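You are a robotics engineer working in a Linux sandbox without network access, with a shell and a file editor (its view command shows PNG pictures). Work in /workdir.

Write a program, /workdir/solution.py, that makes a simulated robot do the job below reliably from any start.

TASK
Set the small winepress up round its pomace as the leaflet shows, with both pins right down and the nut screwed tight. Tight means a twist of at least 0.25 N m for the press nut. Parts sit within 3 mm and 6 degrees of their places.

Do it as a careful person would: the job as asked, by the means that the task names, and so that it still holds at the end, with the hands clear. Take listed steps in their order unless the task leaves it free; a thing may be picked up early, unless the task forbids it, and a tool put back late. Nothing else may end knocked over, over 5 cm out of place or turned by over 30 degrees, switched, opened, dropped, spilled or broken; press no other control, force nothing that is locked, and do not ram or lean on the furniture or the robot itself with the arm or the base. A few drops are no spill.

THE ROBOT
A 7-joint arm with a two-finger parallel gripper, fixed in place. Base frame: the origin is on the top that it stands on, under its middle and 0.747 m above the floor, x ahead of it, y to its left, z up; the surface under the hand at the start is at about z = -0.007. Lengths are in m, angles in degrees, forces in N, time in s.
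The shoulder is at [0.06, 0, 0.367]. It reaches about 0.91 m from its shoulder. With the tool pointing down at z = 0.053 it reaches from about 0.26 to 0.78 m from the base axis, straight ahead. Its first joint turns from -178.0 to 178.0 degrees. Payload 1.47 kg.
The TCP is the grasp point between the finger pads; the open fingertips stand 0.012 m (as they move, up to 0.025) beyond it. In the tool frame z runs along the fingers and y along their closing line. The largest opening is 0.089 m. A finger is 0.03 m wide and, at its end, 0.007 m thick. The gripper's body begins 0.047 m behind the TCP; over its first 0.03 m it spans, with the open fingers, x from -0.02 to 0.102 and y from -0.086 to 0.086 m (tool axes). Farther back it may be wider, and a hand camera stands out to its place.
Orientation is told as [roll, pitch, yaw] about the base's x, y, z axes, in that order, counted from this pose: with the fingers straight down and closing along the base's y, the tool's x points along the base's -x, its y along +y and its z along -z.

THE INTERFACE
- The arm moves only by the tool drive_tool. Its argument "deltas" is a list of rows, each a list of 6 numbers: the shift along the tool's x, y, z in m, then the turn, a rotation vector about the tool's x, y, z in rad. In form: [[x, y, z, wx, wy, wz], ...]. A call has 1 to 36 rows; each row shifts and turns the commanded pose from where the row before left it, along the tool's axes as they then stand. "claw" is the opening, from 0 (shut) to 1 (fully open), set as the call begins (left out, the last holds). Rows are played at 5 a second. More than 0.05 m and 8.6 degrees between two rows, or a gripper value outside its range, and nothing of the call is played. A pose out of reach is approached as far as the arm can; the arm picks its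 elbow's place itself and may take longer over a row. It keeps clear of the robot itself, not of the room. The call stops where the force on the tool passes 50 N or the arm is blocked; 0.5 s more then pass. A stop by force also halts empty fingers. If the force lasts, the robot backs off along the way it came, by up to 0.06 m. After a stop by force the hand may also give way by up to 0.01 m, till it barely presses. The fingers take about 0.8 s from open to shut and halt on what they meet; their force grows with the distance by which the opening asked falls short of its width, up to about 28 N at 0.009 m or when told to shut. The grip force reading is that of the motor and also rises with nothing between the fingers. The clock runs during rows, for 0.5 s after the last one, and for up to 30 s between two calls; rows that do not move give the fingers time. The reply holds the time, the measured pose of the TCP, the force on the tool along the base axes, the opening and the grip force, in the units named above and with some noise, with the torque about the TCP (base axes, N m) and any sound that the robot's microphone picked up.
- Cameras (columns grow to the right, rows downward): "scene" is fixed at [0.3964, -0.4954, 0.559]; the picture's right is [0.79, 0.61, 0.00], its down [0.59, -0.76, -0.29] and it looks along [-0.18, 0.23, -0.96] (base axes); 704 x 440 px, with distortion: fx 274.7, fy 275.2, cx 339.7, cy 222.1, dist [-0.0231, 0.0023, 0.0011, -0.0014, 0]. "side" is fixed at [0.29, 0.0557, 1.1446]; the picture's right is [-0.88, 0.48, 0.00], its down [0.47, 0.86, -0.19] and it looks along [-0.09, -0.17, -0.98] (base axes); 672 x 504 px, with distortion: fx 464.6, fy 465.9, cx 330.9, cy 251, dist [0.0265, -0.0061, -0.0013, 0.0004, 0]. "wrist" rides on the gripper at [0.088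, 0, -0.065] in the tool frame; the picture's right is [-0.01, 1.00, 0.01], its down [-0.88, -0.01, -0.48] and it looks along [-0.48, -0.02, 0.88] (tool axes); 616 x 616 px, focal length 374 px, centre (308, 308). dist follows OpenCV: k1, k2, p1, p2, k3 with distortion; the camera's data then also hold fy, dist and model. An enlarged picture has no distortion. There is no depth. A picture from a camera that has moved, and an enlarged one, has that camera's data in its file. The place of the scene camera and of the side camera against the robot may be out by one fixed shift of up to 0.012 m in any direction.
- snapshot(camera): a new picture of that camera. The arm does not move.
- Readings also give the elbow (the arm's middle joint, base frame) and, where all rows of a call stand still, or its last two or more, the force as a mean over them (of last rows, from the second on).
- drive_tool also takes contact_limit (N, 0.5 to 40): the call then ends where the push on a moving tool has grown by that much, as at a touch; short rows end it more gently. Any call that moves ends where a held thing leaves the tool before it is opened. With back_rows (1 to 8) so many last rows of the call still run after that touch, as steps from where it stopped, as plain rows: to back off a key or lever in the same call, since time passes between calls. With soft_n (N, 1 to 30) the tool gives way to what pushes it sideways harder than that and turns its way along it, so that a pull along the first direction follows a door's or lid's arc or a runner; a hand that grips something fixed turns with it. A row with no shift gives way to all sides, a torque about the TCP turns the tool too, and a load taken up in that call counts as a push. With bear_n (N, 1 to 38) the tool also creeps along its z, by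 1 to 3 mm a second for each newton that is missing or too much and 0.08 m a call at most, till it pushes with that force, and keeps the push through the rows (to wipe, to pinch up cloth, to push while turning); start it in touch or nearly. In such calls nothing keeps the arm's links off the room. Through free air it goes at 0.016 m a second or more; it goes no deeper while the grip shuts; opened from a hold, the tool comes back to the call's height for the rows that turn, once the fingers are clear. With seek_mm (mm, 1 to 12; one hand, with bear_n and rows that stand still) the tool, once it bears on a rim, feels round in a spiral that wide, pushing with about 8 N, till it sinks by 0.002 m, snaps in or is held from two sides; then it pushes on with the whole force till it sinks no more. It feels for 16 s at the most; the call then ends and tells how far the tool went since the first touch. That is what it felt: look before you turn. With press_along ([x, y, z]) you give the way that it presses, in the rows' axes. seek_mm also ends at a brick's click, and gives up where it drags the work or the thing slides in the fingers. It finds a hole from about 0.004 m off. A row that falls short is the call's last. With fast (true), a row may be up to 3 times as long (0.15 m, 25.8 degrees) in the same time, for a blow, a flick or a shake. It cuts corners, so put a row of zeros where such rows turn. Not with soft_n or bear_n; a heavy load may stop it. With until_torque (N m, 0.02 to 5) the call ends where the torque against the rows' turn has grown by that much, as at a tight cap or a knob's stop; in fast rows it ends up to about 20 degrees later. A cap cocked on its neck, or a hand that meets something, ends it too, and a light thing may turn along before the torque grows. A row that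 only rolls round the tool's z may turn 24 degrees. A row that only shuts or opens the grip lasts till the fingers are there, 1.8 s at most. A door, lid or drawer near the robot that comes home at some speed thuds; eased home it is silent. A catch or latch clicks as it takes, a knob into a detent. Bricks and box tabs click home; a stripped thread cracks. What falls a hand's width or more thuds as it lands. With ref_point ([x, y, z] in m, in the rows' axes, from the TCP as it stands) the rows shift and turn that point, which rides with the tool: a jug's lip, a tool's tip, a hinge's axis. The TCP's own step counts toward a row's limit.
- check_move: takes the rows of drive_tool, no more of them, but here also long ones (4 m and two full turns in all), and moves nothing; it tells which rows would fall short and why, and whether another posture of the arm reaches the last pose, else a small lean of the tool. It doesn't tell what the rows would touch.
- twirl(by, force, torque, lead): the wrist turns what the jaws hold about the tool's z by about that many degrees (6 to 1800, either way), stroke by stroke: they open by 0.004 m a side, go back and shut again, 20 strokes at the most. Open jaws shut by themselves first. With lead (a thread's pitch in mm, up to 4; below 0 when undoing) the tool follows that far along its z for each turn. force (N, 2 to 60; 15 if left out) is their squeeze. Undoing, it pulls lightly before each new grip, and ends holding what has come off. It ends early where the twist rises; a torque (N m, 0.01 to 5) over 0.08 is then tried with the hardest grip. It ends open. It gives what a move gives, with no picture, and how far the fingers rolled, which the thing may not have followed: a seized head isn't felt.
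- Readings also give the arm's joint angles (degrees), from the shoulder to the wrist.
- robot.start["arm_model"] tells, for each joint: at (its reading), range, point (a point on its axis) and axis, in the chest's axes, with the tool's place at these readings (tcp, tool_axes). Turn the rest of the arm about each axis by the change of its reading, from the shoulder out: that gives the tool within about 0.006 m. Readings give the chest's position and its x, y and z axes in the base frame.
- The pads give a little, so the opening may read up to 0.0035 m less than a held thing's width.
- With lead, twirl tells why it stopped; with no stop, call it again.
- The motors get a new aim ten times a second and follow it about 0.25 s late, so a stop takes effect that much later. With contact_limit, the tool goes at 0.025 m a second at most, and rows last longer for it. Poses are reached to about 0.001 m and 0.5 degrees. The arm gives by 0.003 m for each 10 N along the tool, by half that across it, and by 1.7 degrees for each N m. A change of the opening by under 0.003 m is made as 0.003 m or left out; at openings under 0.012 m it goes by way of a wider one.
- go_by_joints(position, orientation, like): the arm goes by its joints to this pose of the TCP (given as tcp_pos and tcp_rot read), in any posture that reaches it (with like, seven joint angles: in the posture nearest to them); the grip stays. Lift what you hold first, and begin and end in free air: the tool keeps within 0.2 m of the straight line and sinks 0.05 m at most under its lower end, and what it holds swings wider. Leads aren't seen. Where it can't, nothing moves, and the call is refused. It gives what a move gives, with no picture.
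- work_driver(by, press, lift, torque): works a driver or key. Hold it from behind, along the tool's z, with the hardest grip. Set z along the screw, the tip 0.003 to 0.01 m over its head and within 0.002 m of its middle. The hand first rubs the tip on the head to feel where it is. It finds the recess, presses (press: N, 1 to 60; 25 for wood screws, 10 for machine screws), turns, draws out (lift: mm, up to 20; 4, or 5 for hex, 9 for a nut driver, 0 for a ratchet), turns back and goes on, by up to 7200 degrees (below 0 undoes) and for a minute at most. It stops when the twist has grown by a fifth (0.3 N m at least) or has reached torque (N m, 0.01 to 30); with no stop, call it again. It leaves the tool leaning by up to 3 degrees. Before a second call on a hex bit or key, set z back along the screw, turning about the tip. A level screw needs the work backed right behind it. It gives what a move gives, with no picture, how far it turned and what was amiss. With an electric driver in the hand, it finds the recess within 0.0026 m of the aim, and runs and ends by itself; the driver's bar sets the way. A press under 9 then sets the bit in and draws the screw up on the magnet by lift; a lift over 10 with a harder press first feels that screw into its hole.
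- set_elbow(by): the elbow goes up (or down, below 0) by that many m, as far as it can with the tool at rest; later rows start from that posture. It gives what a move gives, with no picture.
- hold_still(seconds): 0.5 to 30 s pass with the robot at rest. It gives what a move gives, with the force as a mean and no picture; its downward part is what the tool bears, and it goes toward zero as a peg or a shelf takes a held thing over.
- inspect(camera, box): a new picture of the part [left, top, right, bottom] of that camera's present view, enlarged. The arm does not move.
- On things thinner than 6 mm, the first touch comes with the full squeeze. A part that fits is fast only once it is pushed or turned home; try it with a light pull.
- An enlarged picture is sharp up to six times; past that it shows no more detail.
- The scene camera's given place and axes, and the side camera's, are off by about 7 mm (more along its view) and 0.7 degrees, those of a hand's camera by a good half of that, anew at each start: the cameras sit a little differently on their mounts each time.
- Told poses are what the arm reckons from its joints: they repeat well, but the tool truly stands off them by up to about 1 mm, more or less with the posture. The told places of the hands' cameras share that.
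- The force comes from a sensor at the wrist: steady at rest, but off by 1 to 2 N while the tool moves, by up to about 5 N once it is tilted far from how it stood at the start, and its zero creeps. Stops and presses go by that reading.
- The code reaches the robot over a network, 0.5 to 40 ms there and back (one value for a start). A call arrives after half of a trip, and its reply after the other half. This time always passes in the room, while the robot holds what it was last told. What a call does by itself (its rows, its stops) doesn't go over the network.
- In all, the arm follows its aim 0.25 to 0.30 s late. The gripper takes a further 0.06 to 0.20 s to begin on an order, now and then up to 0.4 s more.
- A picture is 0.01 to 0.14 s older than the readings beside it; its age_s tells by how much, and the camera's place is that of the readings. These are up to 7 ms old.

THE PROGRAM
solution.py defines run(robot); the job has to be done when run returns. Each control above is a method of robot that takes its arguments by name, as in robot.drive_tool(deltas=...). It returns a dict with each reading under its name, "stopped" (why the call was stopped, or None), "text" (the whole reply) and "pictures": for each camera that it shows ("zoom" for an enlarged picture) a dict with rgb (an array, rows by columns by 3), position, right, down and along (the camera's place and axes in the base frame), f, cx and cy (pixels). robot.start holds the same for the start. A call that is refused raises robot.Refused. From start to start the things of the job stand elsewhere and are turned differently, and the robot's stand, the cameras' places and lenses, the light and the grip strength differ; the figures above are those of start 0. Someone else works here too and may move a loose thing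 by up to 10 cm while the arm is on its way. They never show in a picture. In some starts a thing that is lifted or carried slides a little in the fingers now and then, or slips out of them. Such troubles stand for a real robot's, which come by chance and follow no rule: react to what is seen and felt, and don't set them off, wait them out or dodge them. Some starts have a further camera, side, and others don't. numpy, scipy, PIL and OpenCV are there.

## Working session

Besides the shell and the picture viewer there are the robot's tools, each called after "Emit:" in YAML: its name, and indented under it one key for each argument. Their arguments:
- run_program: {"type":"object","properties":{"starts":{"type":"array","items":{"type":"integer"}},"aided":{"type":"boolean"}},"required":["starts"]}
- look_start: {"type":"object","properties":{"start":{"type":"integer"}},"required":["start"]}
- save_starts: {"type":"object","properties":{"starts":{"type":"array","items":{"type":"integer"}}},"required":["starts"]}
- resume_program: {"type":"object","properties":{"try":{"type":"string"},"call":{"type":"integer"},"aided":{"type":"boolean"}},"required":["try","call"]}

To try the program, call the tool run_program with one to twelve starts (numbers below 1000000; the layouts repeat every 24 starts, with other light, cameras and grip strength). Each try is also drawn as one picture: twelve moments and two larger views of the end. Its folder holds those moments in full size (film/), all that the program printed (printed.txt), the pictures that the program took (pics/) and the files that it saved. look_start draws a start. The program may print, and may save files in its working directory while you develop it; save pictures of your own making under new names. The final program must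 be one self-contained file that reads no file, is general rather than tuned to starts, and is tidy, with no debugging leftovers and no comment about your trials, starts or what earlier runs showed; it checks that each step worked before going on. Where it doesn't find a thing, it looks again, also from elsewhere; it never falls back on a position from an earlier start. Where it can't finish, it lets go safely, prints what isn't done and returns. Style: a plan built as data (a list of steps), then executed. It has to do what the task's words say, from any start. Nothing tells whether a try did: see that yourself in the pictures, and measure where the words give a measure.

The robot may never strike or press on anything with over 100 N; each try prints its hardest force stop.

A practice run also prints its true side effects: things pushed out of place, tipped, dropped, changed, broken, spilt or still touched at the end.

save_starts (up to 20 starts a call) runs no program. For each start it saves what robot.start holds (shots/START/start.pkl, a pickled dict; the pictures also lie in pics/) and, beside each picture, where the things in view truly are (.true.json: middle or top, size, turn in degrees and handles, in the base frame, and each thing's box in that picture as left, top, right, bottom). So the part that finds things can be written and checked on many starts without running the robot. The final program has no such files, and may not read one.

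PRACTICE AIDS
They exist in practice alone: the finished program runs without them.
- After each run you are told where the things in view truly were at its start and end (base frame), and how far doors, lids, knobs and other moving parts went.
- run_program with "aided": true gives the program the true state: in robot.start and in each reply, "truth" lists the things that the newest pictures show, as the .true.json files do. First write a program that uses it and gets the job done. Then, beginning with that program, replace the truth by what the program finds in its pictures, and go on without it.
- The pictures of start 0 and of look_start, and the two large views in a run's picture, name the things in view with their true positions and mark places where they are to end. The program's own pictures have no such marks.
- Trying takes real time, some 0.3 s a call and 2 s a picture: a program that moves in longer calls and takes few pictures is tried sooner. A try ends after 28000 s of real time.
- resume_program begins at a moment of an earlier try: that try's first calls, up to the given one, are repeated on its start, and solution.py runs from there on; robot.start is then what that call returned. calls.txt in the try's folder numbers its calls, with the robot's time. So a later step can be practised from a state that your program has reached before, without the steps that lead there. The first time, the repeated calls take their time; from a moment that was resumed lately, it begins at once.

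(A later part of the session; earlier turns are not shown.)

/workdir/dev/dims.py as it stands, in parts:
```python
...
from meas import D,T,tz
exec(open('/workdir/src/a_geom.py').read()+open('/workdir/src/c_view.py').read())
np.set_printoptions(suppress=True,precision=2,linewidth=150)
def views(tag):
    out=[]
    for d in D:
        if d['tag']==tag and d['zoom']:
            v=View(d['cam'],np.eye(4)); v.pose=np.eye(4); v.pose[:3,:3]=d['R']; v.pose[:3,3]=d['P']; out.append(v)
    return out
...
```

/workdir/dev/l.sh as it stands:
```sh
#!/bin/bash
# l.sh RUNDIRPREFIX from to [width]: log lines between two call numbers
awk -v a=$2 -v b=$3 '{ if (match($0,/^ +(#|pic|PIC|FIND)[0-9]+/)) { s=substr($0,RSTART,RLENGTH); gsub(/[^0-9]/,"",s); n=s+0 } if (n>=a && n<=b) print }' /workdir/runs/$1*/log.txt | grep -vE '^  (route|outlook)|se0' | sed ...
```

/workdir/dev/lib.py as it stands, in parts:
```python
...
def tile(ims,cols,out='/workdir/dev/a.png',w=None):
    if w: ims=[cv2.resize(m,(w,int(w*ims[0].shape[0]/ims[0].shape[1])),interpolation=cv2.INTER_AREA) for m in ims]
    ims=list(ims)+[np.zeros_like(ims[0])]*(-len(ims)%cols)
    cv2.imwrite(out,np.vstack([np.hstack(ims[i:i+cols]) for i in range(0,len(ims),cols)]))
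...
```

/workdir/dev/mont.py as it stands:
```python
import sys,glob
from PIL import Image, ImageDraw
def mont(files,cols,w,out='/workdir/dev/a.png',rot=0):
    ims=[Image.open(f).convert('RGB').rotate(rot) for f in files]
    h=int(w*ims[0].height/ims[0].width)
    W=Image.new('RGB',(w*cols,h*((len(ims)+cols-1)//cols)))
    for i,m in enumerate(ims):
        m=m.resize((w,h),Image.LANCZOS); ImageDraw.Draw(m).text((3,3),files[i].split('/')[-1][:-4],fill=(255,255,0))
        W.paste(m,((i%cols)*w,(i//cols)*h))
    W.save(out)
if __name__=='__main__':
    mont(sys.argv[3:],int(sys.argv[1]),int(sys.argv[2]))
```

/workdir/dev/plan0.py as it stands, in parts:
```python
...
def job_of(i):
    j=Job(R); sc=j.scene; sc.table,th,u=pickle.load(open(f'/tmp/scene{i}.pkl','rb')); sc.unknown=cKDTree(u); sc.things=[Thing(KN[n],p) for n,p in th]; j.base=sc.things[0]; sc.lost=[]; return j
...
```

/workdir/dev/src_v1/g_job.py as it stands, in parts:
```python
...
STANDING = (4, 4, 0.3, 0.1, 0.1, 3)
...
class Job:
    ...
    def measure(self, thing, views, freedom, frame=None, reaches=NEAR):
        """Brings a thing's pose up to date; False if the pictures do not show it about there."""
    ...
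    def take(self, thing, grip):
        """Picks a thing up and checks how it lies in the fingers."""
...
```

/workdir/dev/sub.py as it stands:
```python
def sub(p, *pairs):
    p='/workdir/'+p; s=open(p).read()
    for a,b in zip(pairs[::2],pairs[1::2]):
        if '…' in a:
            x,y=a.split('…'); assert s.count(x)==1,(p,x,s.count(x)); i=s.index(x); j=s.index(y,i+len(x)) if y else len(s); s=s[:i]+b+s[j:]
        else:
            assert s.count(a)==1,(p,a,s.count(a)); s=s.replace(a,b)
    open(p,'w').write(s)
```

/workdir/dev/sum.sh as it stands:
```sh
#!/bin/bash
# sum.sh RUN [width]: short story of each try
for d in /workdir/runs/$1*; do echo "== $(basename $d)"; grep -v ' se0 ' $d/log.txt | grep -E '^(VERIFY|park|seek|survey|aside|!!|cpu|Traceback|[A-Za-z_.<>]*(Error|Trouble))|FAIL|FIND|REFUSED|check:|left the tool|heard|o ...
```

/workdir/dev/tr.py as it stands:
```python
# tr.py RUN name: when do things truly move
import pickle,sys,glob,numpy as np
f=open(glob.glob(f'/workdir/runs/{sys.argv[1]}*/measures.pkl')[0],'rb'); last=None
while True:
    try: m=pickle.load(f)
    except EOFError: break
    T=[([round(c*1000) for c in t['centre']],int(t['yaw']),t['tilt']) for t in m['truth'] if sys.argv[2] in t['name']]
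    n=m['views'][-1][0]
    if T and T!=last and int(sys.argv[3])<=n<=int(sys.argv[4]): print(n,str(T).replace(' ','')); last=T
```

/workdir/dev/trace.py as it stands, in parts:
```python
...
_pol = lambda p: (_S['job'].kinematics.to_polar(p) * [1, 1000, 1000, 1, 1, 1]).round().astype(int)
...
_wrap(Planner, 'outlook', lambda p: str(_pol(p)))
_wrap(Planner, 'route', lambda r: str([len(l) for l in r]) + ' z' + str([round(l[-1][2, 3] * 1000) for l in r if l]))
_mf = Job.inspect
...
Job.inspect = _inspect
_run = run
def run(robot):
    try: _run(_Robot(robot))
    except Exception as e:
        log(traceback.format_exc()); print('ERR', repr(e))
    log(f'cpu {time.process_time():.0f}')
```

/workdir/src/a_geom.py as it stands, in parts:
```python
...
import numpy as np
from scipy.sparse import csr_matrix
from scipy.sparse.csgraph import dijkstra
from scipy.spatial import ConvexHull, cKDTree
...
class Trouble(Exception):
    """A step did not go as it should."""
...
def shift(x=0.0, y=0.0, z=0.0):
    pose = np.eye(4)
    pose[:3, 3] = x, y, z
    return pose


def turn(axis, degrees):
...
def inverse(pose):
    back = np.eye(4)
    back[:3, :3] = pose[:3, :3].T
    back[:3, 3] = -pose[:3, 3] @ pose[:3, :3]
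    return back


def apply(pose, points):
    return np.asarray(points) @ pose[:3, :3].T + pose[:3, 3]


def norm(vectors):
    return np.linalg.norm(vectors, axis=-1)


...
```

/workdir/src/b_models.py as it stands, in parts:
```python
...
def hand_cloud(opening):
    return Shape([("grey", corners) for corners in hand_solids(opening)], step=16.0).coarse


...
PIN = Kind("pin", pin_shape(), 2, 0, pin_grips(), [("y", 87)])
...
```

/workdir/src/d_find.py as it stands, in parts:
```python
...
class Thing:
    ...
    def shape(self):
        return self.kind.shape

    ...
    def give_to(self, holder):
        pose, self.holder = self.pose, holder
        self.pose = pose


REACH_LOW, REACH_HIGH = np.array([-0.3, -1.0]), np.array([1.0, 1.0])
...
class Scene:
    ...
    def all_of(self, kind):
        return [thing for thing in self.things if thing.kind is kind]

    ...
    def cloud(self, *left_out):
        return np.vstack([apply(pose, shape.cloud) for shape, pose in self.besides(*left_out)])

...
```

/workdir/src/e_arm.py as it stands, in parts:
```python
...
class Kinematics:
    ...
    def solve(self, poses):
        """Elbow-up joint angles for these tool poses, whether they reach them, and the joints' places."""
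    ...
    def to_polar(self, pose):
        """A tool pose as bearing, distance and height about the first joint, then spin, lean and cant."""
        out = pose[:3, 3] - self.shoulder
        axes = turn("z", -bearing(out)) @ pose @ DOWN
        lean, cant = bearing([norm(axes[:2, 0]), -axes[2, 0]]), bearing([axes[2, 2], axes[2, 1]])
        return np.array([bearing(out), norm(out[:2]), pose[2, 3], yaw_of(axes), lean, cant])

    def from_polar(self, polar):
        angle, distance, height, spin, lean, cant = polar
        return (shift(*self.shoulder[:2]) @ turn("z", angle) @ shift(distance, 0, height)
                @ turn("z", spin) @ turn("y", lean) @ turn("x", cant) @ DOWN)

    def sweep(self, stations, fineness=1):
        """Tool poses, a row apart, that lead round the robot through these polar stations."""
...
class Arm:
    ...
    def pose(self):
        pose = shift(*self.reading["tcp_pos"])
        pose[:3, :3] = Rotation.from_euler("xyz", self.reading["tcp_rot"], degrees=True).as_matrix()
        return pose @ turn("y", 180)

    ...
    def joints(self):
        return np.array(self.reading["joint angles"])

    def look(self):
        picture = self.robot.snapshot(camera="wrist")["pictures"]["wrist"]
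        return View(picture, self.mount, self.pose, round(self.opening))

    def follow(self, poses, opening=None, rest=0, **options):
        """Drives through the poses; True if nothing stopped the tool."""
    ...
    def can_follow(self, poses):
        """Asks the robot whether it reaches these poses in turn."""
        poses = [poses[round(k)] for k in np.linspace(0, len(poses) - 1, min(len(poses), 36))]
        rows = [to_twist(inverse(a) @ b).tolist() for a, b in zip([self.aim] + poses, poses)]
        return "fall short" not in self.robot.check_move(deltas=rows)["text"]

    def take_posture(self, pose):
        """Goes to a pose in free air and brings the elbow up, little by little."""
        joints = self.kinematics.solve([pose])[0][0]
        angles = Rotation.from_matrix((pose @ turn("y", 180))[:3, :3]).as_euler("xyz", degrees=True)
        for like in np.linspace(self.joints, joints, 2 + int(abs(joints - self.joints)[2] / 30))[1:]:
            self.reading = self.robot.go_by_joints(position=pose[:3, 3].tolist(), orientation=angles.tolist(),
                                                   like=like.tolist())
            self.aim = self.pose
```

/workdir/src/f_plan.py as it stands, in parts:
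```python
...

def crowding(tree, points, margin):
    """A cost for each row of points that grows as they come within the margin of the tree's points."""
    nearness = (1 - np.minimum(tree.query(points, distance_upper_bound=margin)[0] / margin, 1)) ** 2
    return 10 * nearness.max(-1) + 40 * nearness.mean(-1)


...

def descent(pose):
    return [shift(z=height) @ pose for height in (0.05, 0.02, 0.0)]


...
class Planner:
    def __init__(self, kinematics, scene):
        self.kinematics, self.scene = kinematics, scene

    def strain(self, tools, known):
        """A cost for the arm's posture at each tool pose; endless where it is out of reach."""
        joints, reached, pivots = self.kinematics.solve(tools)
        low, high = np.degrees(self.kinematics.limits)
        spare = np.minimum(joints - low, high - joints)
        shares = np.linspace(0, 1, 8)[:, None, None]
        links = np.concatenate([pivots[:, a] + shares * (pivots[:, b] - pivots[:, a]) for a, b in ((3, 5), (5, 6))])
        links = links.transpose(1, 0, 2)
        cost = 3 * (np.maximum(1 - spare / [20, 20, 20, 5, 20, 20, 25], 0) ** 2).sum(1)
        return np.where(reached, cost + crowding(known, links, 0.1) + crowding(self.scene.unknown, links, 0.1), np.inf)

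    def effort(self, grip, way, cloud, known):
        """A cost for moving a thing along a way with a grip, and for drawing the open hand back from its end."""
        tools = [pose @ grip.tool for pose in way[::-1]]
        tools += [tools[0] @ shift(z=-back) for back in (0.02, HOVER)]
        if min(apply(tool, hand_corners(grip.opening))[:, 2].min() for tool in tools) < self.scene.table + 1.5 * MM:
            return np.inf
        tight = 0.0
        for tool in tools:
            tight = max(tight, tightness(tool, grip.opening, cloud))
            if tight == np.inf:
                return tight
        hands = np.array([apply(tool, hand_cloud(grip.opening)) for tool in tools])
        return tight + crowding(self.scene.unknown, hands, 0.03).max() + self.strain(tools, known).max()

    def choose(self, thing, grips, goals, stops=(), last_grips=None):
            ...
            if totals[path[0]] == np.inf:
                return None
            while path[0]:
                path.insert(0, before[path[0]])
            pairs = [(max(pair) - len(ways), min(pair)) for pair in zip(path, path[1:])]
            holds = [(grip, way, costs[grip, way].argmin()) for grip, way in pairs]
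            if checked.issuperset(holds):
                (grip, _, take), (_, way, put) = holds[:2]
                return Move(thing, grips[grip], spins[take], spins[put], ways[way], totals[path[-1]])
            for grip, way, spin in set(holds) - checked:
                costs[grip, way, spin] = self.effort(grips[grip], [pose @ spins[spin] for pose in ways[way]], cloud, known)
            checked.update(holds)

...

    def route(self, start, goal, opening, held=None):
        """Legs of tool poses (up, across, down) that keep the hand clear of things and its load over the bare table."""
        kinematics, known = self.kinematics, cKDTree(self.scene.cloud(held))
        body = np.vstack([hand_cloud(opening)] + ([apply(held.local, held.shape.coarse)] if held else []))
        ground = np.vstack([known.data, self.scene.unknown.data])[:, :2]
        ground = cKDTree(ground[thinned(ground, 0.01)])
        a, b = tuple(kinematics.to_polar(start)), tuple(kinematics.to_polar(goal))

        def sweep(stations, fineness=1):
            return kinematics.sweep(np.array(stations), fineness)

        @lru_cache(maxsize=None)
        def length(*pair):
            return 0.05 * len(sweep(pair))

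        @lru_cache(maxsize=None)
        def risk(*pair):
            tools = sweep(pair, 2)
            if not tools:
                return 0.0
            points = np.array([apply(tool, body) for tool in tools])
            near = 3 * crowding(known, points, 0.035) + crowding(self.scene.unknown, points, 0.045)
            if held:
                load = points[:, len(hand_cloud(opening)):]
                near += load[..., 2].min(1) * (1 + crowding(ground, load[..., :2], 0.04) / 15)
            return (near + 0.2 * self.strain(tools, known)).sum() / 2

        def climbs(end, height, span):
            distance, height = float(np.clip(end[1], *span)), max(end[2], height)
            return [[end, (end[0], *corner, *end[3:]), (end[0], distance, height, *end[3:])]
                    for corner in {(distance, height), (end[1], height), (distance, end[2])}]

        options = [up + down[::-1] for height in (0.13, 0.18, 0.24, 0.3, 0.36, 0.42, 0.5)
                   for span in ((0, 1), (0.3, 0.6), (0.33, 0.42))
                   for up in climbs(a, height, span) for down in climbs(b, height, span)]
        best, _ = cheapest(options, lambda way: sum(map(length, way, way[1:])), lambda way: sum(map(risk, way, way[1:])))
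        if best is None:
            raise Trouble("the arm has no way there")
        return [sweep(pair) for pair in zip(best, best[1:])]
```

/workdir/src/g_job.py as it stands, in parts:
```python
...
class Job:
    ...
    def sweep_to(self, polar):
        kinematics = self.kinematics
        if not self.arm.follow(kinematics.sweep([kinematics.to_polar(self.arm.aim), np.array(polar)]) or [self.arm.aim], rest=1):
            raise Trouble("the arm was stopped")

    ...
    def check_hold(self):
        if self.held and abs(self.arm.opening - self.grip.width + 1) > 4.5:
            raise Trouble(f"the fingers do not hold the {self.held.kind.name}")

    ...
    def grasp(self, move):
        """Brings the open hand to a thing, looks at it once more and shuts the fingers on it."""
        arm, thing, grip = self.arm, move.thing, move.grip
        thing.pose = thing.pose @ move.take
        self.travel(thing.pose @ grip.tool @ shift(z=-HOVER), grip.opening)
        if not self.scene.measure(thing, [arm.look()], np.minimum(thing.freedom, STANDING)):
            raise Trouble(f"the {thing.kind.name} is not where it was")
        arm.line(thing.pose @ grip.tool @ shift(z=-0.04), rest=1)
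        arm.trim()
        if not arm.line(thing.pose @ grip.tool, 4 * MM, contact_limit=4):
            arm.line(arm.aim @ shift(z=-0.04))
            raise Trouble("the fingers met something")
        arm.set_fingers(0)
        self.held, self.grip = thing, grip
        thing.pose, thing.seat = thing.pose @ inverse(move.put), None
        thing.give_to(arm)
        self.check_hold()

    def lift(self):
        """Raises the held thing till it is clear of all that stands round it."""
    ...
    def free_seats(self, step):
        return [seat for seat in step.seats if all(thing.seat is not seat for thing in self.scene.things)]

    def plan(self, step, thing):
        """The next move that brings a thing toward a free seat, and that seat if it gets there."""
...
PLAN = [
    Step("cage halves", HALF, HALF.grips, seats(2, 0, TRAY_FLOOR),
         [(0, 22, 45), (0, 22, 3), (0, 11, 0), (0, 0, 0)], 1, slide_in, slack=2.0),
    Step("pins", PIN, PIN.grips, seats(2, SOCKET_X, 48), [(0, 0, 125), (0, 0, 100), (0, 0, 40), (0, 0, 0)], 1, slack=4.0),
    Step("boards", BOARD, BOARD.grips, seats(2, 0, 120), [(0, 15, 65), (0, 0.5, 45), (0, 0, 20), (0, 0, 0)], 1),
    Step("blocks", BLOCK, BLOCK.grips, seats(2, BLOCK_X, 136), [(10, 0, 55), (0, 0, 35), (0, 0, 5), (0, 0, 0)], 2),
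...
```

```bash
cd /workdir; python3 - <<'E'
exec(open('dev/sub.py').read())
sub('dev/trace.py',"_run = run\n","_run = run\n_print = print\ndef print(*a, **k):\n    if k or not isinstance(a[0], Exception): _print(*a, **k)\n")
E
sed -i "s/grep -v ' se0 '/grep -vE '^!! (grasp|seek|park)'/; s/s\/^VERIFY/s\/^!! advance: the\/!!\/; s\/^VERIFY/; s/| tr '/| uniq | head -\${3:-40} | tr '/" dev/sum.sh
dev/l.sh 020_start17 336 357 140 | grep -vE 'base|half|pin|board|^(grasp|advance|let_go)' | sed -E 's/ Mz[-0-9.]+//; s/ g28//'; python3 dev/tr.py 020_start17 'press block' 340 357;  dev/l.sh 020_start1 186 196 150 | grep -vE 'base|half|pin' | sed -E 's/ Mz[-0-9.]+//; s/ g28//'; cd runs; python3 ../dev/mont.py 3 480 020_start22/m118_pin.jpg 020_start22/m127_pin.jpg 020_start22/m311_pin.jpg 020_start5/m053_cagehalf.jpg 020_start5/m228_cagehalf.jpg 020_start1/m19[0-3]_board.jpg
```

```text
PIC336x1 block (held) 0.97 d=[-2.3 -0.1 1.3 0 1.4 -0.1] at[-368.9 12.7 18.8 83.5 -0.1 -1.5] err[-1.1 -0.2 -3.5] yaw0.0 tilt 1.4/0
#338 511.9 dr25 H[-37.6 -0.4 189.4 179.9 0 -0.3] F[-0.3,0.4,-0.7] o78.0 g27 [-1,-15,-34,153,-37,33,-109] 
#339 512.6 dr1 {cl3} H[-37.5 -0.2 189.6 179.9 0 -0.3] F[-0.2,0.3,-0.6] o78.0 g27 
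pic340x1 block (held) 0.93 d=[0 -0.1 0.7 0.1 -0.1 0.2] at[-37.3 -0.4 188.9 179.7 -0.2 -0.2] err[1.1 -2.0 -2.8] yaw0.2 tilt 0.3/1
#341 514.1 dr4 {cl6} H[-37.6 0 191.0 179.7 -0.2 -0.2] F[-0.3,0.3,-0.7] o78.0 g27 
#342 515.8 dr6 {cl3} H[-28.0 0 171.3 179.6 -0.2 -0.2] F[-0.2,0.4,-0.8] o78.0 
pic343x1 block (held) 0.92 d=[-0.3 0 -0.3 -0.1 0 -0.2] at[-27.8 0.1 171.7 179.9 -0.2 -0.3] err[1.5 -2.3 -3.1] yaw0.4 tilt 0.3/1
#344 518.2 dr8 {cl3} H[-28.5 -0.1 140.8 179.9 0.3 -0.4] F[-0.1,0.3,-0.5] o78.0 g27 
pic345x1 block (held) 0.88 d=[0.3 -0.1 0.4 0.2 0.2 0.4] at[-28.8 -0.3 140.3 179.5 0.5 -0.3] err[1.8 -2.7 -3.5] yaw-0.0 tilt 0.4/1
#346 519.6 dr4 {cl6} H[-27.9 0.1 140.2 -179.9 0 -0.1] F[-0.2,0.5,-0.5] o78.0 
#347 521.2 dr7 {cl3} H[-27.8 1.0 136.4 -179.9 0 -0.2] F[0.1,0.2,0.2] o78.0 g27 row 5: touch
#348 522.4 dr1 {claw: 0.99} T[-34.3 0 177.2 -179.8 -16.1 -0.4] F[0.1,0.1,-0.2] o88.0 g0 
#349 523.9 dr5 T[-51.1 -0.5 234.7 -179.9 -16.1 -0.4] F[-0.3,0.3,-0.4] o88.0 g0 
#351 525.8 dr6 {claw: 1.0} T[-22.1 -1.9 371.1 157.4 4.8 -2.1] F[-0.3,0.5,-0.3] o88.0 g0 
#352 527.0 go0 T[-23.1 -1.9 371.1 157.5 4.9 -2.1] F[0,0.3,-0.1] o88.0 g0 [-18,-13,-21,124,0,72,-120] 
#353 528.1 go0 T[-23.0 -2.0 371.1 157.5 4.8 -2.1] F[-0.1,0.5,-0.2] o88.0 g0 [-36,-12,-4,123,4,72,-124] 
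#356 531.1 dr11 {claw: 1.0} T[-13.1 -111.0 338.7 97.2 4.1 -32.9] F[-0.2,0.6,0] o88.0 g0 [-53,-23,-19,143,31,64,-108] 
PIC357x2 block 0.97 d=[2.4 0.9 -0.7 0.1 0.1 0.9] at[-30.2 0.1 135.7 -179.0 -0.1 -0.1] err[0.2 -0.5 -2.1] yaw0.4 tilt 0.3/0
VERIFY block 2.9/0.4 NO n6@357
choose cost 15.4 g6 w78 pick[-4 231 31 27 15 0] put[-38 395 168 143 15 0] cpu 0.1
slide cost 0.6 g2 w78 pick[-38 393 168 -37 -15 0] put[-38 395 168 -37 -15 0] cpu 0.2
340 [([286,-19,11],22,0),([368,-236,201],104,1)]
343 [([286,-19,11],22,0),([371,-244,184],104,1)]
345 [([286,-19,11],22,0),([370,-243,153],104,1)]
357 [([286,-19,11],22,0),([371,-244,147],105,0)]
pic186x2 board 0.86 d=[-0.7 0.2 0.2 0 0 -0.1] at[-202.0 -11.3 0.9 90.1 0.2 0] err[0 -0.9 0.3] yaw-0.3 tilt 0/0
pic186x2 board 0.75 d=[-0.3 -0.6 0 0 0 -0.2] at[-332.9 37.1 0.8 177.6 0.2 -0.1] err[0.2 -1.4 -0.2] yaw0.1 tilt 0/0
grasp [''] (next call 187)
#188 280.6 dr23 {claw: 0.28} T[-250.6 28.5 113.2 105.7 -7.4 27.8] F[0,0.1,-0.3] o25.2 g0 [38,7,9,152,-8,51,-4] 
pic189x1 board 0.85 d=[0.1 0.4 -0.1 0 0 0.1] at[-202.4 -11.2 0.8 90.2 0.2 -0.1] err[-0.2 -0.6 0.2] yaw-0.3 tilt 0/0
#190 281.7 dr2 T[-248.2 18.1 96.0 105.7 -7.4 27.8] F[0.2,0.2,-0.3] o25.2 g0 
#191 284.2 dr10 {cl4} T[-242.8 -0.1 61.2 105.7 -7.4 27.8] F[-0.2,-0.1,-0.3] o25.2 g0 
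#192 285.4 dr1 {claw: 0} T[-243.9 0.4 61.2 105.7 -7.4 27.8] F[0.1,0,-0.1] o0.0 g22 
!! grasp: the fingers do not hold the board
!! advance: the fingers do not hold the board
recover [] (next call 193)
#194 291.2 dr19 {claw: 1.0} T[12.1 -45.5 338.0 100.6 3.9 -19.0] F[0,-0.1,-0.5] o88.4 g0 [11,-48,-36,152,-8,63,-66] 
#195 292.3 go0 T[12.0 -47.9 337.5 100.6 3.9 -19.3] F[-0.5,0.1,-0.4] o88.4 g0 [-7,-42,-22,152,6,63,-79] 
#196 293.4 go0 T[11.9 -48.4 337.9 100.6 3.8 -19.4] F[-0.1,0.1,-0.1] o88.4 g0 [-28,-38,-4,152,19,66,-91] 
#187 267.5 dr4 {claw: 1.0} T[373.8 -50.0 272.0 15.1 -18.7 -5.3] F[-0.2,0.4,0] o88.7 g0 
#190 269.5 dr6 {claw: 1.0} T[251.6 -82.9 266.4 14.7 -42.4 -11.6] F[-0.3,0.3,0] o88.7 g0 
pic191x2 nut 0.92 d=[0.4 -0.8 0 0 0 0.1] at[302.7 -182.2 -0.1 103.2 0 0] err[0.4 -2.4 -1.8] yaw-0.3 tilt 0/0
grasp [''] (next call 192)
#193 276.8 dr31 {claw: 0.29} T[391.7 -22.1 186.3 165.7 -28.6 7.7] F[-0.2,0.1,0] o26.5 g0 [-85,70,58,65,-88,59,-108] 
#195 278.6 dr2 T[398.7 -24.4 169.8 165.7 -28.6 7.7] F[-0.3,0.4,-0.1] o26.5 g0 
#196 281.3 dr11 {cl4} T[419.0 -29.7 134.9 165.7 -28.6 7.7] F[0,0.2,0.2] o26.5 g0 Traceback (most recent call last):
  File "/workdir/runs/../dev/mont.py", line 12, in <module>
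    mont(sys.argv[3:],int(sys.argv[1]),int(sys.argv[2]))
    ~~~~^^^^^^^^^^^^^^^^^^^^^^^^^^^^^^^^^^^^^^^^^^^^^^^^
  File "/workdir/runs/../dev/mont.py", line 4, in mont
    ims=[Image.open(f).convert('RGB').rotate(rot) for f in files]
         ~~~~~~~~~~^^^
    fp = builtins.open(filename, "rb")
FileNotFoundError: [Errno 2] No such file or directory: '020_start1/m19[0-3]_board.jpg'
```

View /workdir/dev/a.png

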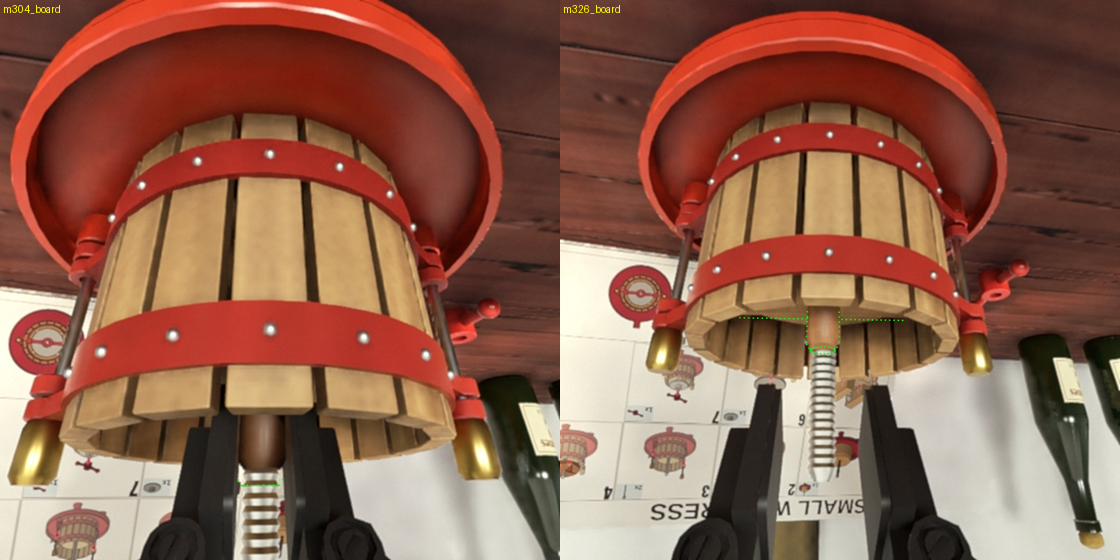

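```bash
cd /workdir; sed -i 's#/workdir/runs/$1\*/log.txt#/workdir/runs/$1/log.txt#' dev/l.sh; sed -i 's#{sys.argv\[1\]}\*/measures#{sys.argv[1]}/measures#' dev/tr.py; cd runs; python3 ../dev/mont.py 3 480 020_start22/m118_pin.jpg 020_start22/m127_pin.jpg 020_start22/m311_pin.jpg 020_start5/m053_cagehalf.jpg 020_start5/m228_cagehalf.jpg 020_start17/m336_block.jpg
```

```text
(no output)
```

View /workdir/dev/a.png

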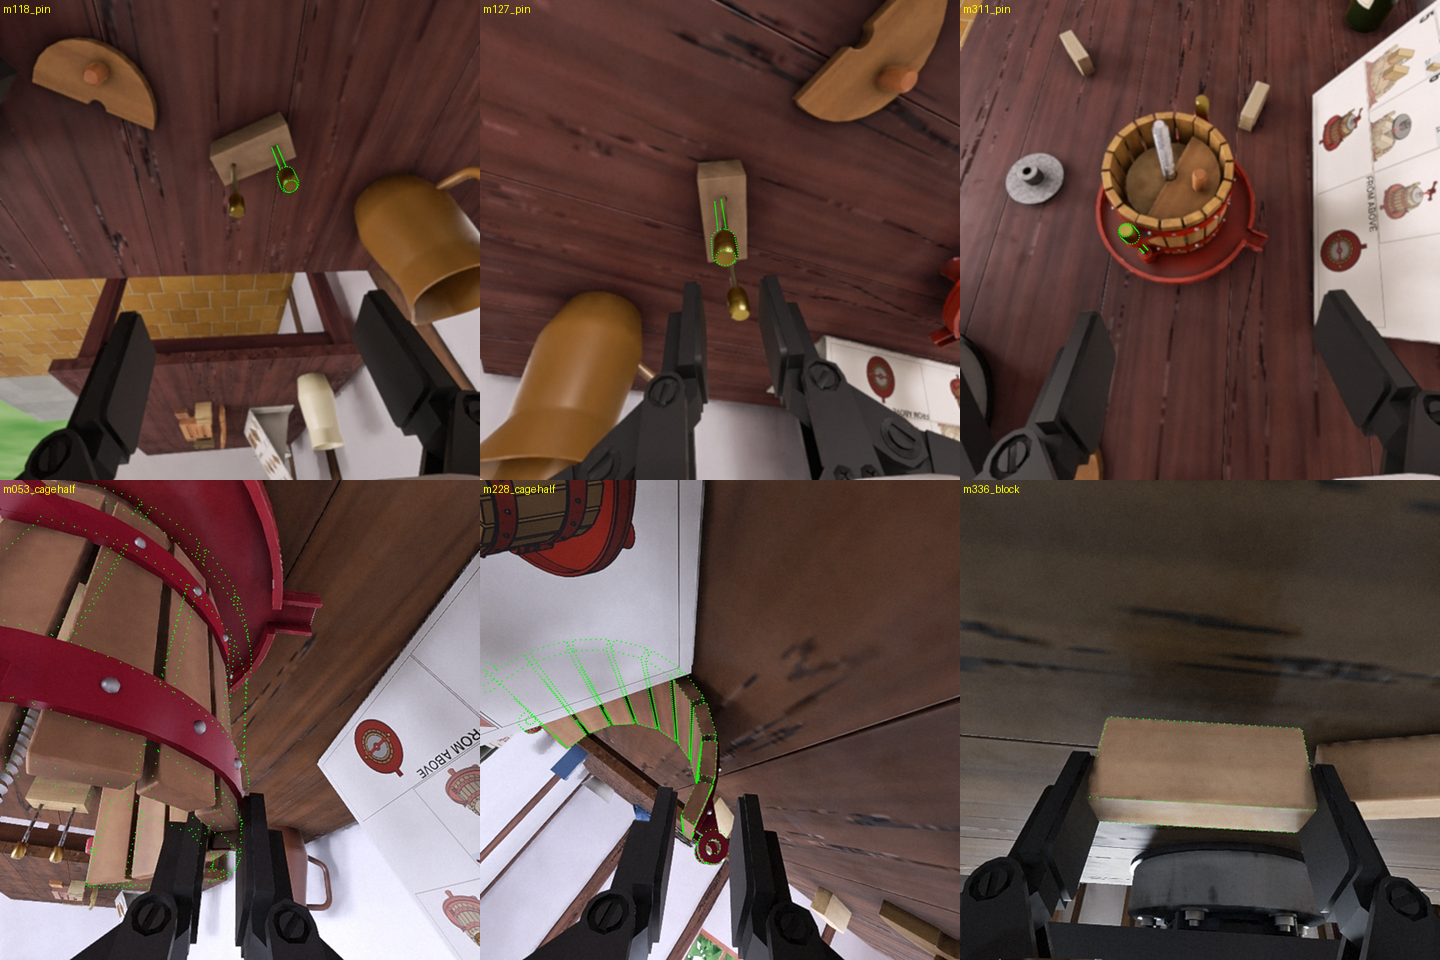

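```bash
cd /workdir; L=runs/020_start5/log.txt; grep -E '^  (choose|slide)' $L | sed -n '7,13p' | cut -c1-110; grep -E '^ #(129|198|227|30[5-9]|31[0-2]) ' $L | sed -E 's/ Mz[-0-9.]+//' | cut -c1-330; cd runs/020_start5; ls film | tr '\n' ' '; python3 ../../dev/mont.py 2 560 $(ls film/* | sed -n '5p;8p')
```

```text
  choose cost 68.1 g111 w12 pick[4 413 45 112 -32 36] put[-50 377 164 33 52 0] cpu 0.3
  choose cost 43.9 g113 w8 pick[-5 279 78 -32 31 12] put[21 497 57 -101 -58 0] cpu 1.0
  choose cost 18.1 g57 w12 pick[11 547 115 -11 26 0] put[-51 310 159 -25 26 0] cpu 0.2
  choose cost 29.9 g13 w12 pick[-3 428 44 -54 32 36] put[-38 275 164 -99 -52 0] cpu 0.1
  choose cost 30.0 g13 w12 pick[-3 428 43 -54 32 36] put[-38 276 164 -98 -52 0] cpu 0.1
  choose cost 29.9 g13 w12 pick[-3 428 43 -54 32 36] put[-38 276 164 -98 -52 0] cpu 0.1
  choose cost 29.9 g13 w12 pick[-3 428 43 -54 32 36] put[-38 276 164 -98 -52 0] cpu 0.1
 #129 189.2 dr25 H[-347.0 155.6 242.5 -101.7 0.1 -0.5] F[-0.4,-0.6,1.0] o0.0 g22 [13,-4,-1,115,4,94,9] heard: thud | stopped in row 6: the held thing left the tool
 #198 305.4 dr30 H[-325.8 290.7 135.4 -102.9 0.0 0.0] F[-0.6,-0.9,0.1] o0.0 g20 [2,27,9,92,1,86,11] stopped in row 4: the held thing left the tool
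 #227 344.1 dr34 {claw: 0.25} T[-118.9 185.9 85.9 19.6 34.6 -23.3] F[0.0,2.8,-1.2] o21.9 g0 [-8,31,-20,130,73,61,-20] 
 #306 450.9 dr22 {claw: 0.25} T[-118.6 187.7 94.2 20.1 34.9 -23.6] F[0.0,2.7,-1.4] o21.9 g0 [92,-50,-123,137,11,28,20] the forearm leant on something,up to 17 N | stops so far: 1,the hardest at 50 N | stopped in row 22: the force on the tool passed its limit at 50 N (the readings are from after the stop)
 #308 455.9 dr19 {claw: 1.0} T[-56.9 35.4 338.3 -22.6 -18.3 7.5] F[-0.2,-0.9,0.7] o88.8 g0 [-7,-34,-8,147,-27,67,96] the forearm leant on something,up to 6 N | stops so far: 1,the hardest at 50 N
 #311 457.9 dr6 {claw: 1.0} T[46.8 -7.4 340.9 -22.7 9.0 -3.8] F[-0.9,0.5,-0.3] o88.8 g0 stops so far: 1,the hardest at 50 N
 #312 459.1 go0 T[47.4 -6.9 340.0 -22.7 9.1 -3.7] F[-0.6,0.8,-0.6] o88.8 g0 [-27,-14,-22,128,3,72,51] stops so far: 1,the hardest at 50 N
00_0s.png 01_39s.png 02_84s.png 03_129s.png 04_180s.png 05_271s.png 06_420s.png 07_580s.png 08_757s.png 09_884s.png 10_1036s.png 11_1156s.png 
```

View /workdir/dev/a.png

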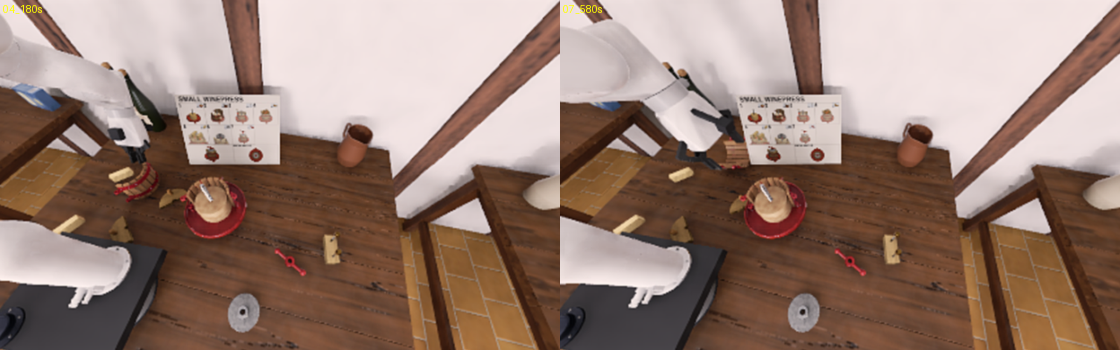

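```bash
cd /workdir; grep -B1 -m3 'grasp: the arm did not' runs/020_start5/log.txt | grep '#' | tail -2 | sed -E 's/ Mz[-0-9.]+//; s/stops so far[^|]*\|//' | cut -c1-300; python3 - <<'E'
exec(open('dev/sub.py').read())
sub('src/a_geom.py','from scipy.sparse import csr_matrix\n','from scipy.ndimage import binary_dilation, distance_transform_edt\nfrom scipy.sparse import csr_matrix\n')
sub('src/e_arm.py',
"    def sweep(self, stations, fineness=1):…def between",'''    def sweep(self, stations, step=0.04):
        """Tool poses, a row apart, that lead round the robot through these polar stations."""
        stations = np.array(stations)
        angle, distance, height, spin, lean, cant = np.diff(stations, axis=0).T
        lengths = norm(np.c_[np.radians(angle) * np.maximum(stations[1:, 1], stations[:-1, 1]), distance, height])
        rows = np.r_[0, np.cumsum(np.maximum(lengths / step, (np.hypot(angle + spin, lean) + abs(cant)) / 8.3))]
        return [self.from_polar([np.interp(row, rows, column) for column in stations.T])
                for row in np.linspace(0, rows[-1], int(rows[-1]) + 2)[1:]]


''',
"    def can_follow(self, poses):…    def take_posture",'',
"[2] / 30))[1:]:","[2] / 20))[1:]:")
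open('src/e_arm.py','a').write('''
    def mend_posture(self):
        """Brings the elbow back up where it has strayed."""
        if abs(self.joints[2] - self.kinematics.solve([self.aim])[0][0, 2]) > 25:
            with suppress(self.robot.Refused):
                self.take_posture(self.aim)
''')
sub('src/f_plan.py',
"def descent(pose):",'''class Hazard:
    """A grid of costs that grow steeply toward the known things and the unknown space."""
    CELL, MARGIN = 0.01, 0.04

    def __init__(self, scene, held):
        self.corner = np.r_[REACH_LOW, scene.table]
        self.size = np.r_[(REACH_HIGH - REACH_LOW) / self.CELL, 66].astype(int)
        self.costs = 0
        for points, weight in ((scene.cloud(held), 2.0), (scene.unknown.data, 1.5)):
            free = np.ones(self.size, bool)
            free[self.cells(points)] = False
            gaps = np.clip(distance_transform_edt(free, self.CELL), 0.005, self.MARGIN)
            self.costs = self.costs + weight * ((self.MARGIN / gaps) ** 3 - 1)
        self.built_on = self.costs[..., :25].max(2) > 10

    def cells(self, points):
        cells = ((points - self.corner) / self.CELL + 0.5).astype(np.int32)
        return tuple(np.clip(cells[..., axis], 0, self.size[axis] - 1) for axis in range(3))

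    def of(self, bodies):
        """A cost for each row of points, which also keeps them off the table."""
        costs = self.costs[self.cells(bodies)]
        return costs.max(-1) + 4 * costs.mean(-1) + 1e4 * np.maximum(self.corner[2] + 0.015 - bodies[..., 2].min(-1), 0)

    def of_fall(self, loads):
        """A cost for how far each load would fall, and for what it would fall on."""
        heights = np.maximum(loads[..., 2].min(-1) - self.corner[2], 0)
        return (4 * (1 - np.exp(-heights / 0.08)) + 8 * heights) * (1 + self.built_on[self.cells(loads)[:2]].mean(-1))


def descent(pose):''',
"        self.kinematics, self.scene = kinematics, scene\n","        self.kinematics, self.scene = kinematics, scene\n        self.shunned = []\n",
'''        """A cost for the arm's posture at each tool pose; endless where it is out of reach."""\n''','''        """A cost for the arm's posture at each tool pose, and for poses that failed before; endless out of reach."""\n''',
"        return np.where(reached, cost + crowding(known, links, 0.1) + crowding(self.scene.unknown, links, 0.1), np.inf)\n",
'''        cost += 5 * crowding(known, links, 0.1) + 3 * crowding(self.scene.unknown, links, 0.09)
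        cost += 500 * np.maximum(self.scene.table + 0.07 - links[..., 2].min(1), 0)
        for tool in self.shunned:
            cost += 20 * np.exp(-(((tools - tool) / [0.6, 0.6, 0.6, 0.04]) ** 2).sum((1, 2)))
        return np.where(reached, cost, np.inf)
''',
"tight + crowding(self.scene.unknown, hands, 0.03).max()","tight + 3 * crowding(self.scene.unknown, hands, 0.03).max()",
"    def route(self, start, goal, opening, held=None):…",'''    def route(self, start, goal, opening, held=None):
        """Tool poses that keep the hand clear of things and its load low, and for each whether it is tight there."""
        kinematics, known = self.kinematics, cKDTree(self.scene.cloud(held))
        load = apply(held.local, held.shape.coarse) if held else np.empty((0, 3))
        body, ends = np.vstack([load, hand_cloud(opening)]), [kinematics.to_polar(start), kinematics.to_polar(goal)]

        def room(tools):
            points = np.array([apply(tool, body) for tool in tools])
            gaps = [tree.query(points, distance_upper_bound=0.05)[0] for tree in (known, self.scene.unknown)]
            return np.min([*gaps, 2 * (points[..., 2] - self.scene.table)], axis=(0, 2))

        tools = kinematics.sweep(ends)
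        if held or room([start, *tools]).min() < 0.04 or self.strain(tools, known).max() > 3:
            tools = kinematics.sweep(self.detour(*ends, body, len(load), known, Hazard(self.scene, held)), 0.025 if held else 0.035)
        tight = room([start, *tools]) < 0.014
        return list(zip(tools, tight[:-1] | tight[1:]))

    def detour(self, a, b, body, loaded, known, hazard):
        """The cheapest polar stations from a to b, on a grid of progress, distance and height."""
        def marks(column, others):
            others = others[np.minimum(abs(others - a[column]), abs(others - b[column])) > 0.012]
            return np.unique(np.r_[a[column], b[column], others])

        shares = np.linspace(0, 1, len(self.kinematics.sweep([a, np.r_[b[0], a[1:3], b[3:]]], 0.03)) + 1)
        distances = marks(1, np.arange(0.22, max(a[1], b[1], 0.66), 0.03))
        heights = marks(2, np.arange(min(a[2], b[2]), max(a[2], b[2], 0.46), 0.03))
        stations = np.tile((a + np.outer(shares, b - a))[:, None, None], (1, len(distances), len(heights), 1))
        stations[..., 1], stations[..., 2] = distances[:, None], heights
        tools, costs = np.zeros((*stations.shape[:3], 4, 4)), np.ones(stations.shape[:3])
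        for layer, poses, cost in zip(stations, tools, costs):
            poses[:] = self.kinematics.from_polar(layer[0, 0] * [1, 0, 0, 1, 1, 1])
            poses[..., :3, 3] += layer[..., 1:3] @ turn("z", layer[0, 0, 0])[:3, ::2].T
            points = body @ poses[0, 0, :3, :3].T + poses[..., None, :3, 3]
            cost += hazard.of(points) + (hazard.of_fall(points[..., :loaded, :]) if loaded else 0)
        first, second = cKDTree(np.argwhere(costs)).query_pairs(1.8, output_type="ndarray").T
        lengths = norm((tools.reshape(-1, 16)[first] - tools.reshape(-1, 16)[second]) * np.tile([0.07, 0.07, 0.07, 1], 4))
        source, target = (np.ravel_multi_index((layer, distances.searchsorted(end[1]), heights.searchsorted(end[2])), costs.shape)
                          for layer, end in ((0, a), (len(shares) - 1, b)))
        checked = np.zeros(costs.shape, bool)
        while True:
            graph = csr_matrix((lengths * (costs.flat[first] + costs.flat[second]) + 1e-9, (first, second)), (costs.size,) * 2)
            path, _ = shortest(graph, source, [target])
            near = np.isin(np.arange(costs.size), path).reshape(costs.shape)
            if checked[near].all():
                break
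            fresh = binary_dilation(near, iterations=2) & ~checked
            costs[fresh] += np.minimum(self.strain(tools[fresh], known) ** 2, 1e4)
            checked |= fresh
        stations = stations.reshape(-1, 6)[path]
        return [a, *(stations[1:] + stations[:-1]) / 2, b]
''',
"def crowding(tree",'''def shortest(graph, source, targets):
    """The nodes on the cheapest path to one of the targets, and its cost."""
    totals, before = dijkstra(graph, directed=False, indices=source, return_predecessors=True)
    path = [min(targets, key=totals.item)]
    while before[path[0]] >= 0:
        path.insert(0, before[path[0]])
    return path, totals[path[-1]]


def crowding(tree''',
"            totals, before = dijkstra(csr_matrix(graph), directed…            pairs =",'''            path, total = shortest(csr_matrix(graph), 0, range(1, 1 + len(goals)))
            if total == np.inf:
                return None
''',"ways[way], totals[path[-1]])","ways[way], total)")
sub('src/g_job.py',
'        """Brings the tool to a pose in free air."""…    def sweep_to','''        """Brings the tool to a pose in free air, slowly and by feel where the way is tight."""
        arm = self.arm
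        route = self.planner.route(arm.aim, goal, round(max(arm.opening, opening or 0)), self.held)
        for (_, tight), rows in itertools.groupby(enumerate(route), lambda row: (row[0] // 12, row[1][1])):
            free = arm.follow([tool for _, (tool, _) in rows], opening, **({"contact_limit": 8} if tight else {}))
            self.check_hold()
            if not free:
                self.planner.shunned.append(goal)
                raise Trouble("the arm did not get there")
            if not tight:
                arm.mend_posture()

''',
"kinematics.sweep([kinematics.to_polar(self.arm.aim), np.array(polar)]) or [self.arm.aim], rest=1)","kinematics.sweep([kinematics.to_polar(self.arm.aim), polar]), rest=1)",
"            if abs(arm.joints[2]) > 30:…            views.append","",
"        if not self.scene.measure(thing, [arm.look()], np.minimum(thing.freedom, STANDING)):\n","        self.planner.shunned.append(arm.aim)\n        if not self.scene.measure(thing, [arm.look()], np.minimum(thing.freedom, STANDING)):\n",
"        thing.give_to(arm)\n        self.check_hold()\n","        thing.give_to(arm)\n        self.check_hold()\n        self.planner.shunned.pop()\n",
"[(0, 22, 45), (0, 22, 3), (0, 11, 0), (0, 0, 0)], 1,","[(0, 50, 38), (0, 22, 25), (0, 22, 3), (0, 11, 0), (0, 0, 0)], 2,")
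sub('dev/trace.py',"lambda r: str([len(l) for l in r]) + ' z' + str([round(l[-1][2, 3] * 1000) for l in r if l]))","lambda r: f'n{len(r)} tight{sum(t for _, t in r)} rz' + str([tuple(_pol(p)[1:3].tolist()) for p, _ in r[::5]]))")
E
cat > dev/route0.py <<'E'
exec(open('/workdir/dev/plan0.py').read().split("if __name__")[0])
for i in map(int,sys.argv[1:]):
    j=job_of(i)
    for step in PLAN:
        while j.free_seats(step):
            m,seat=min((j.plan(step,t) for t in j.scene.all_of(step.kind) if t.seat is None),key=lambda p:p[0].cost); t=m.thing
            if m.lifts:
                class H: pose=shift(z=.02+.035*(t.kind is PIN))@t.pose@m.take@m.grip.tool
                t.holder=H; t.local=inverse(m.put@m.grip.tool); t0=time.time()
                r=j.planner.route(H.pose,m.way[0]@inverse(t.local),m.grip.width,t)
                K=cKDTree(j.scene.cloud(t)); P=[apply(p@t.local,t.shape.cloud) for p,_ in r]
                print(i,t.kind.name,f'{m.cost:.0f} n{len(r)} tight{sum(x for _,x in r)} gap{min(K.query(p)[0].min() for p in P)*1000:.0f} h',*[round((p[:,2].min()-j.scene.table)*100) for p in P[::3]],f'{time.time()-t0:.1f}s')
            t.holder=None; t.pose=m.way[-1]; t.seat=seat
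E
dev/build.sh dev/trace.py; OMP_NUM_THREADS=1 python3 dev/route0.py 5 0
```

```text
 #324 475.4 dr22 {claw: 0.25} T[-119.2 188.4 93.6 20.4 35.0 -23.5] F[-0.1,2.7,-1.8] o21.6 g0 [92,-50,-123,136,11,28,19] the forearm leant on something,up to 87 N |  stopped in row 22: the arm was blocked
 #342 500.0 dr22 {claw: 0.25} T[-119.0 191.6 90.5 20.2 34.3 -23.8] F[-0.1,2.7,-1.3] o21.9 g0 [92,-50,-124,136,10,26,20] the forearm leant on something,up to 44 N |  stopped in row 22: the arm was blocked
5 cage half 18 n23 tight0 gap24 h 4 8 8 11 11 11 11 9 0.9s
5 cage half 18 n24 tight0 gap24 h 2 6 8 13 19 22 19 13 0.8s
5 pin 15 n18 tight0 gap20 h 6 6 6 6 12 17 0.3s
5 pin 17 n26 tight0 gap18 h 6 6 6 6 7 12 17 17 17 0.3s
5 board 15 n30 tight1 gap9 h 4 10 15 17 19 23 23 26 26 21 0.6s
5 board 16 n22 tight1 gap9 h 2 2 2 6 12 17 20 19 0.5s
5 block 16 n34 tight0 gap19 h 2 2 2 2 2 6 11 15 18 19 19 19 0.5s
5 block 16 n24 tight0 gap19 h 2 2 2 3 9 15 21 23 0.6s
5 plate 16 n22 tight1 gap27 h 2 2 6 11 17 22 26 24 0.5s
5 nut 15 n23 tight0 gap26 h 2 2 2 8 14 20 24 26 0.4s
0 cage half 18 n26 tight0 gap19 h 4 11 16 20 20 20 20 17 11 1.8s
0 cage half 18 n32 tight0 gap24 h 3 10 16 20 20 20 20 20 20 17 10 1.5s
0 pin 15 n39 tight0 gap22 h 8 7 6 6 6 6 10 17 17 18 21 21 21 0.5s
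0 pin 15 n18 tight0 gap22 h 8 7 6 6 11 15 0.3s
0 board 20 n29 tight1 gap9 h 2 2 4 9 15 22 25 26 25 20 0.5s
0 board 23 n15 tight1 gap9 h 3 10 15 19 19 0.4s
0 block 15 n27 tight0 gap19 h 2 2 2 2 5 10 16 21 23 0.4s
0 block 16 n27 tight0 gap19 h 2 2 2 8 13 18 23 26 24 0.4s
0 plate 15 n18 tight0 gap27 h 2 6 12 18 23 26 0.5s
0 nut 15 n18 tight0 gap26 h 2 5 11 17 22 25 0.3s
```

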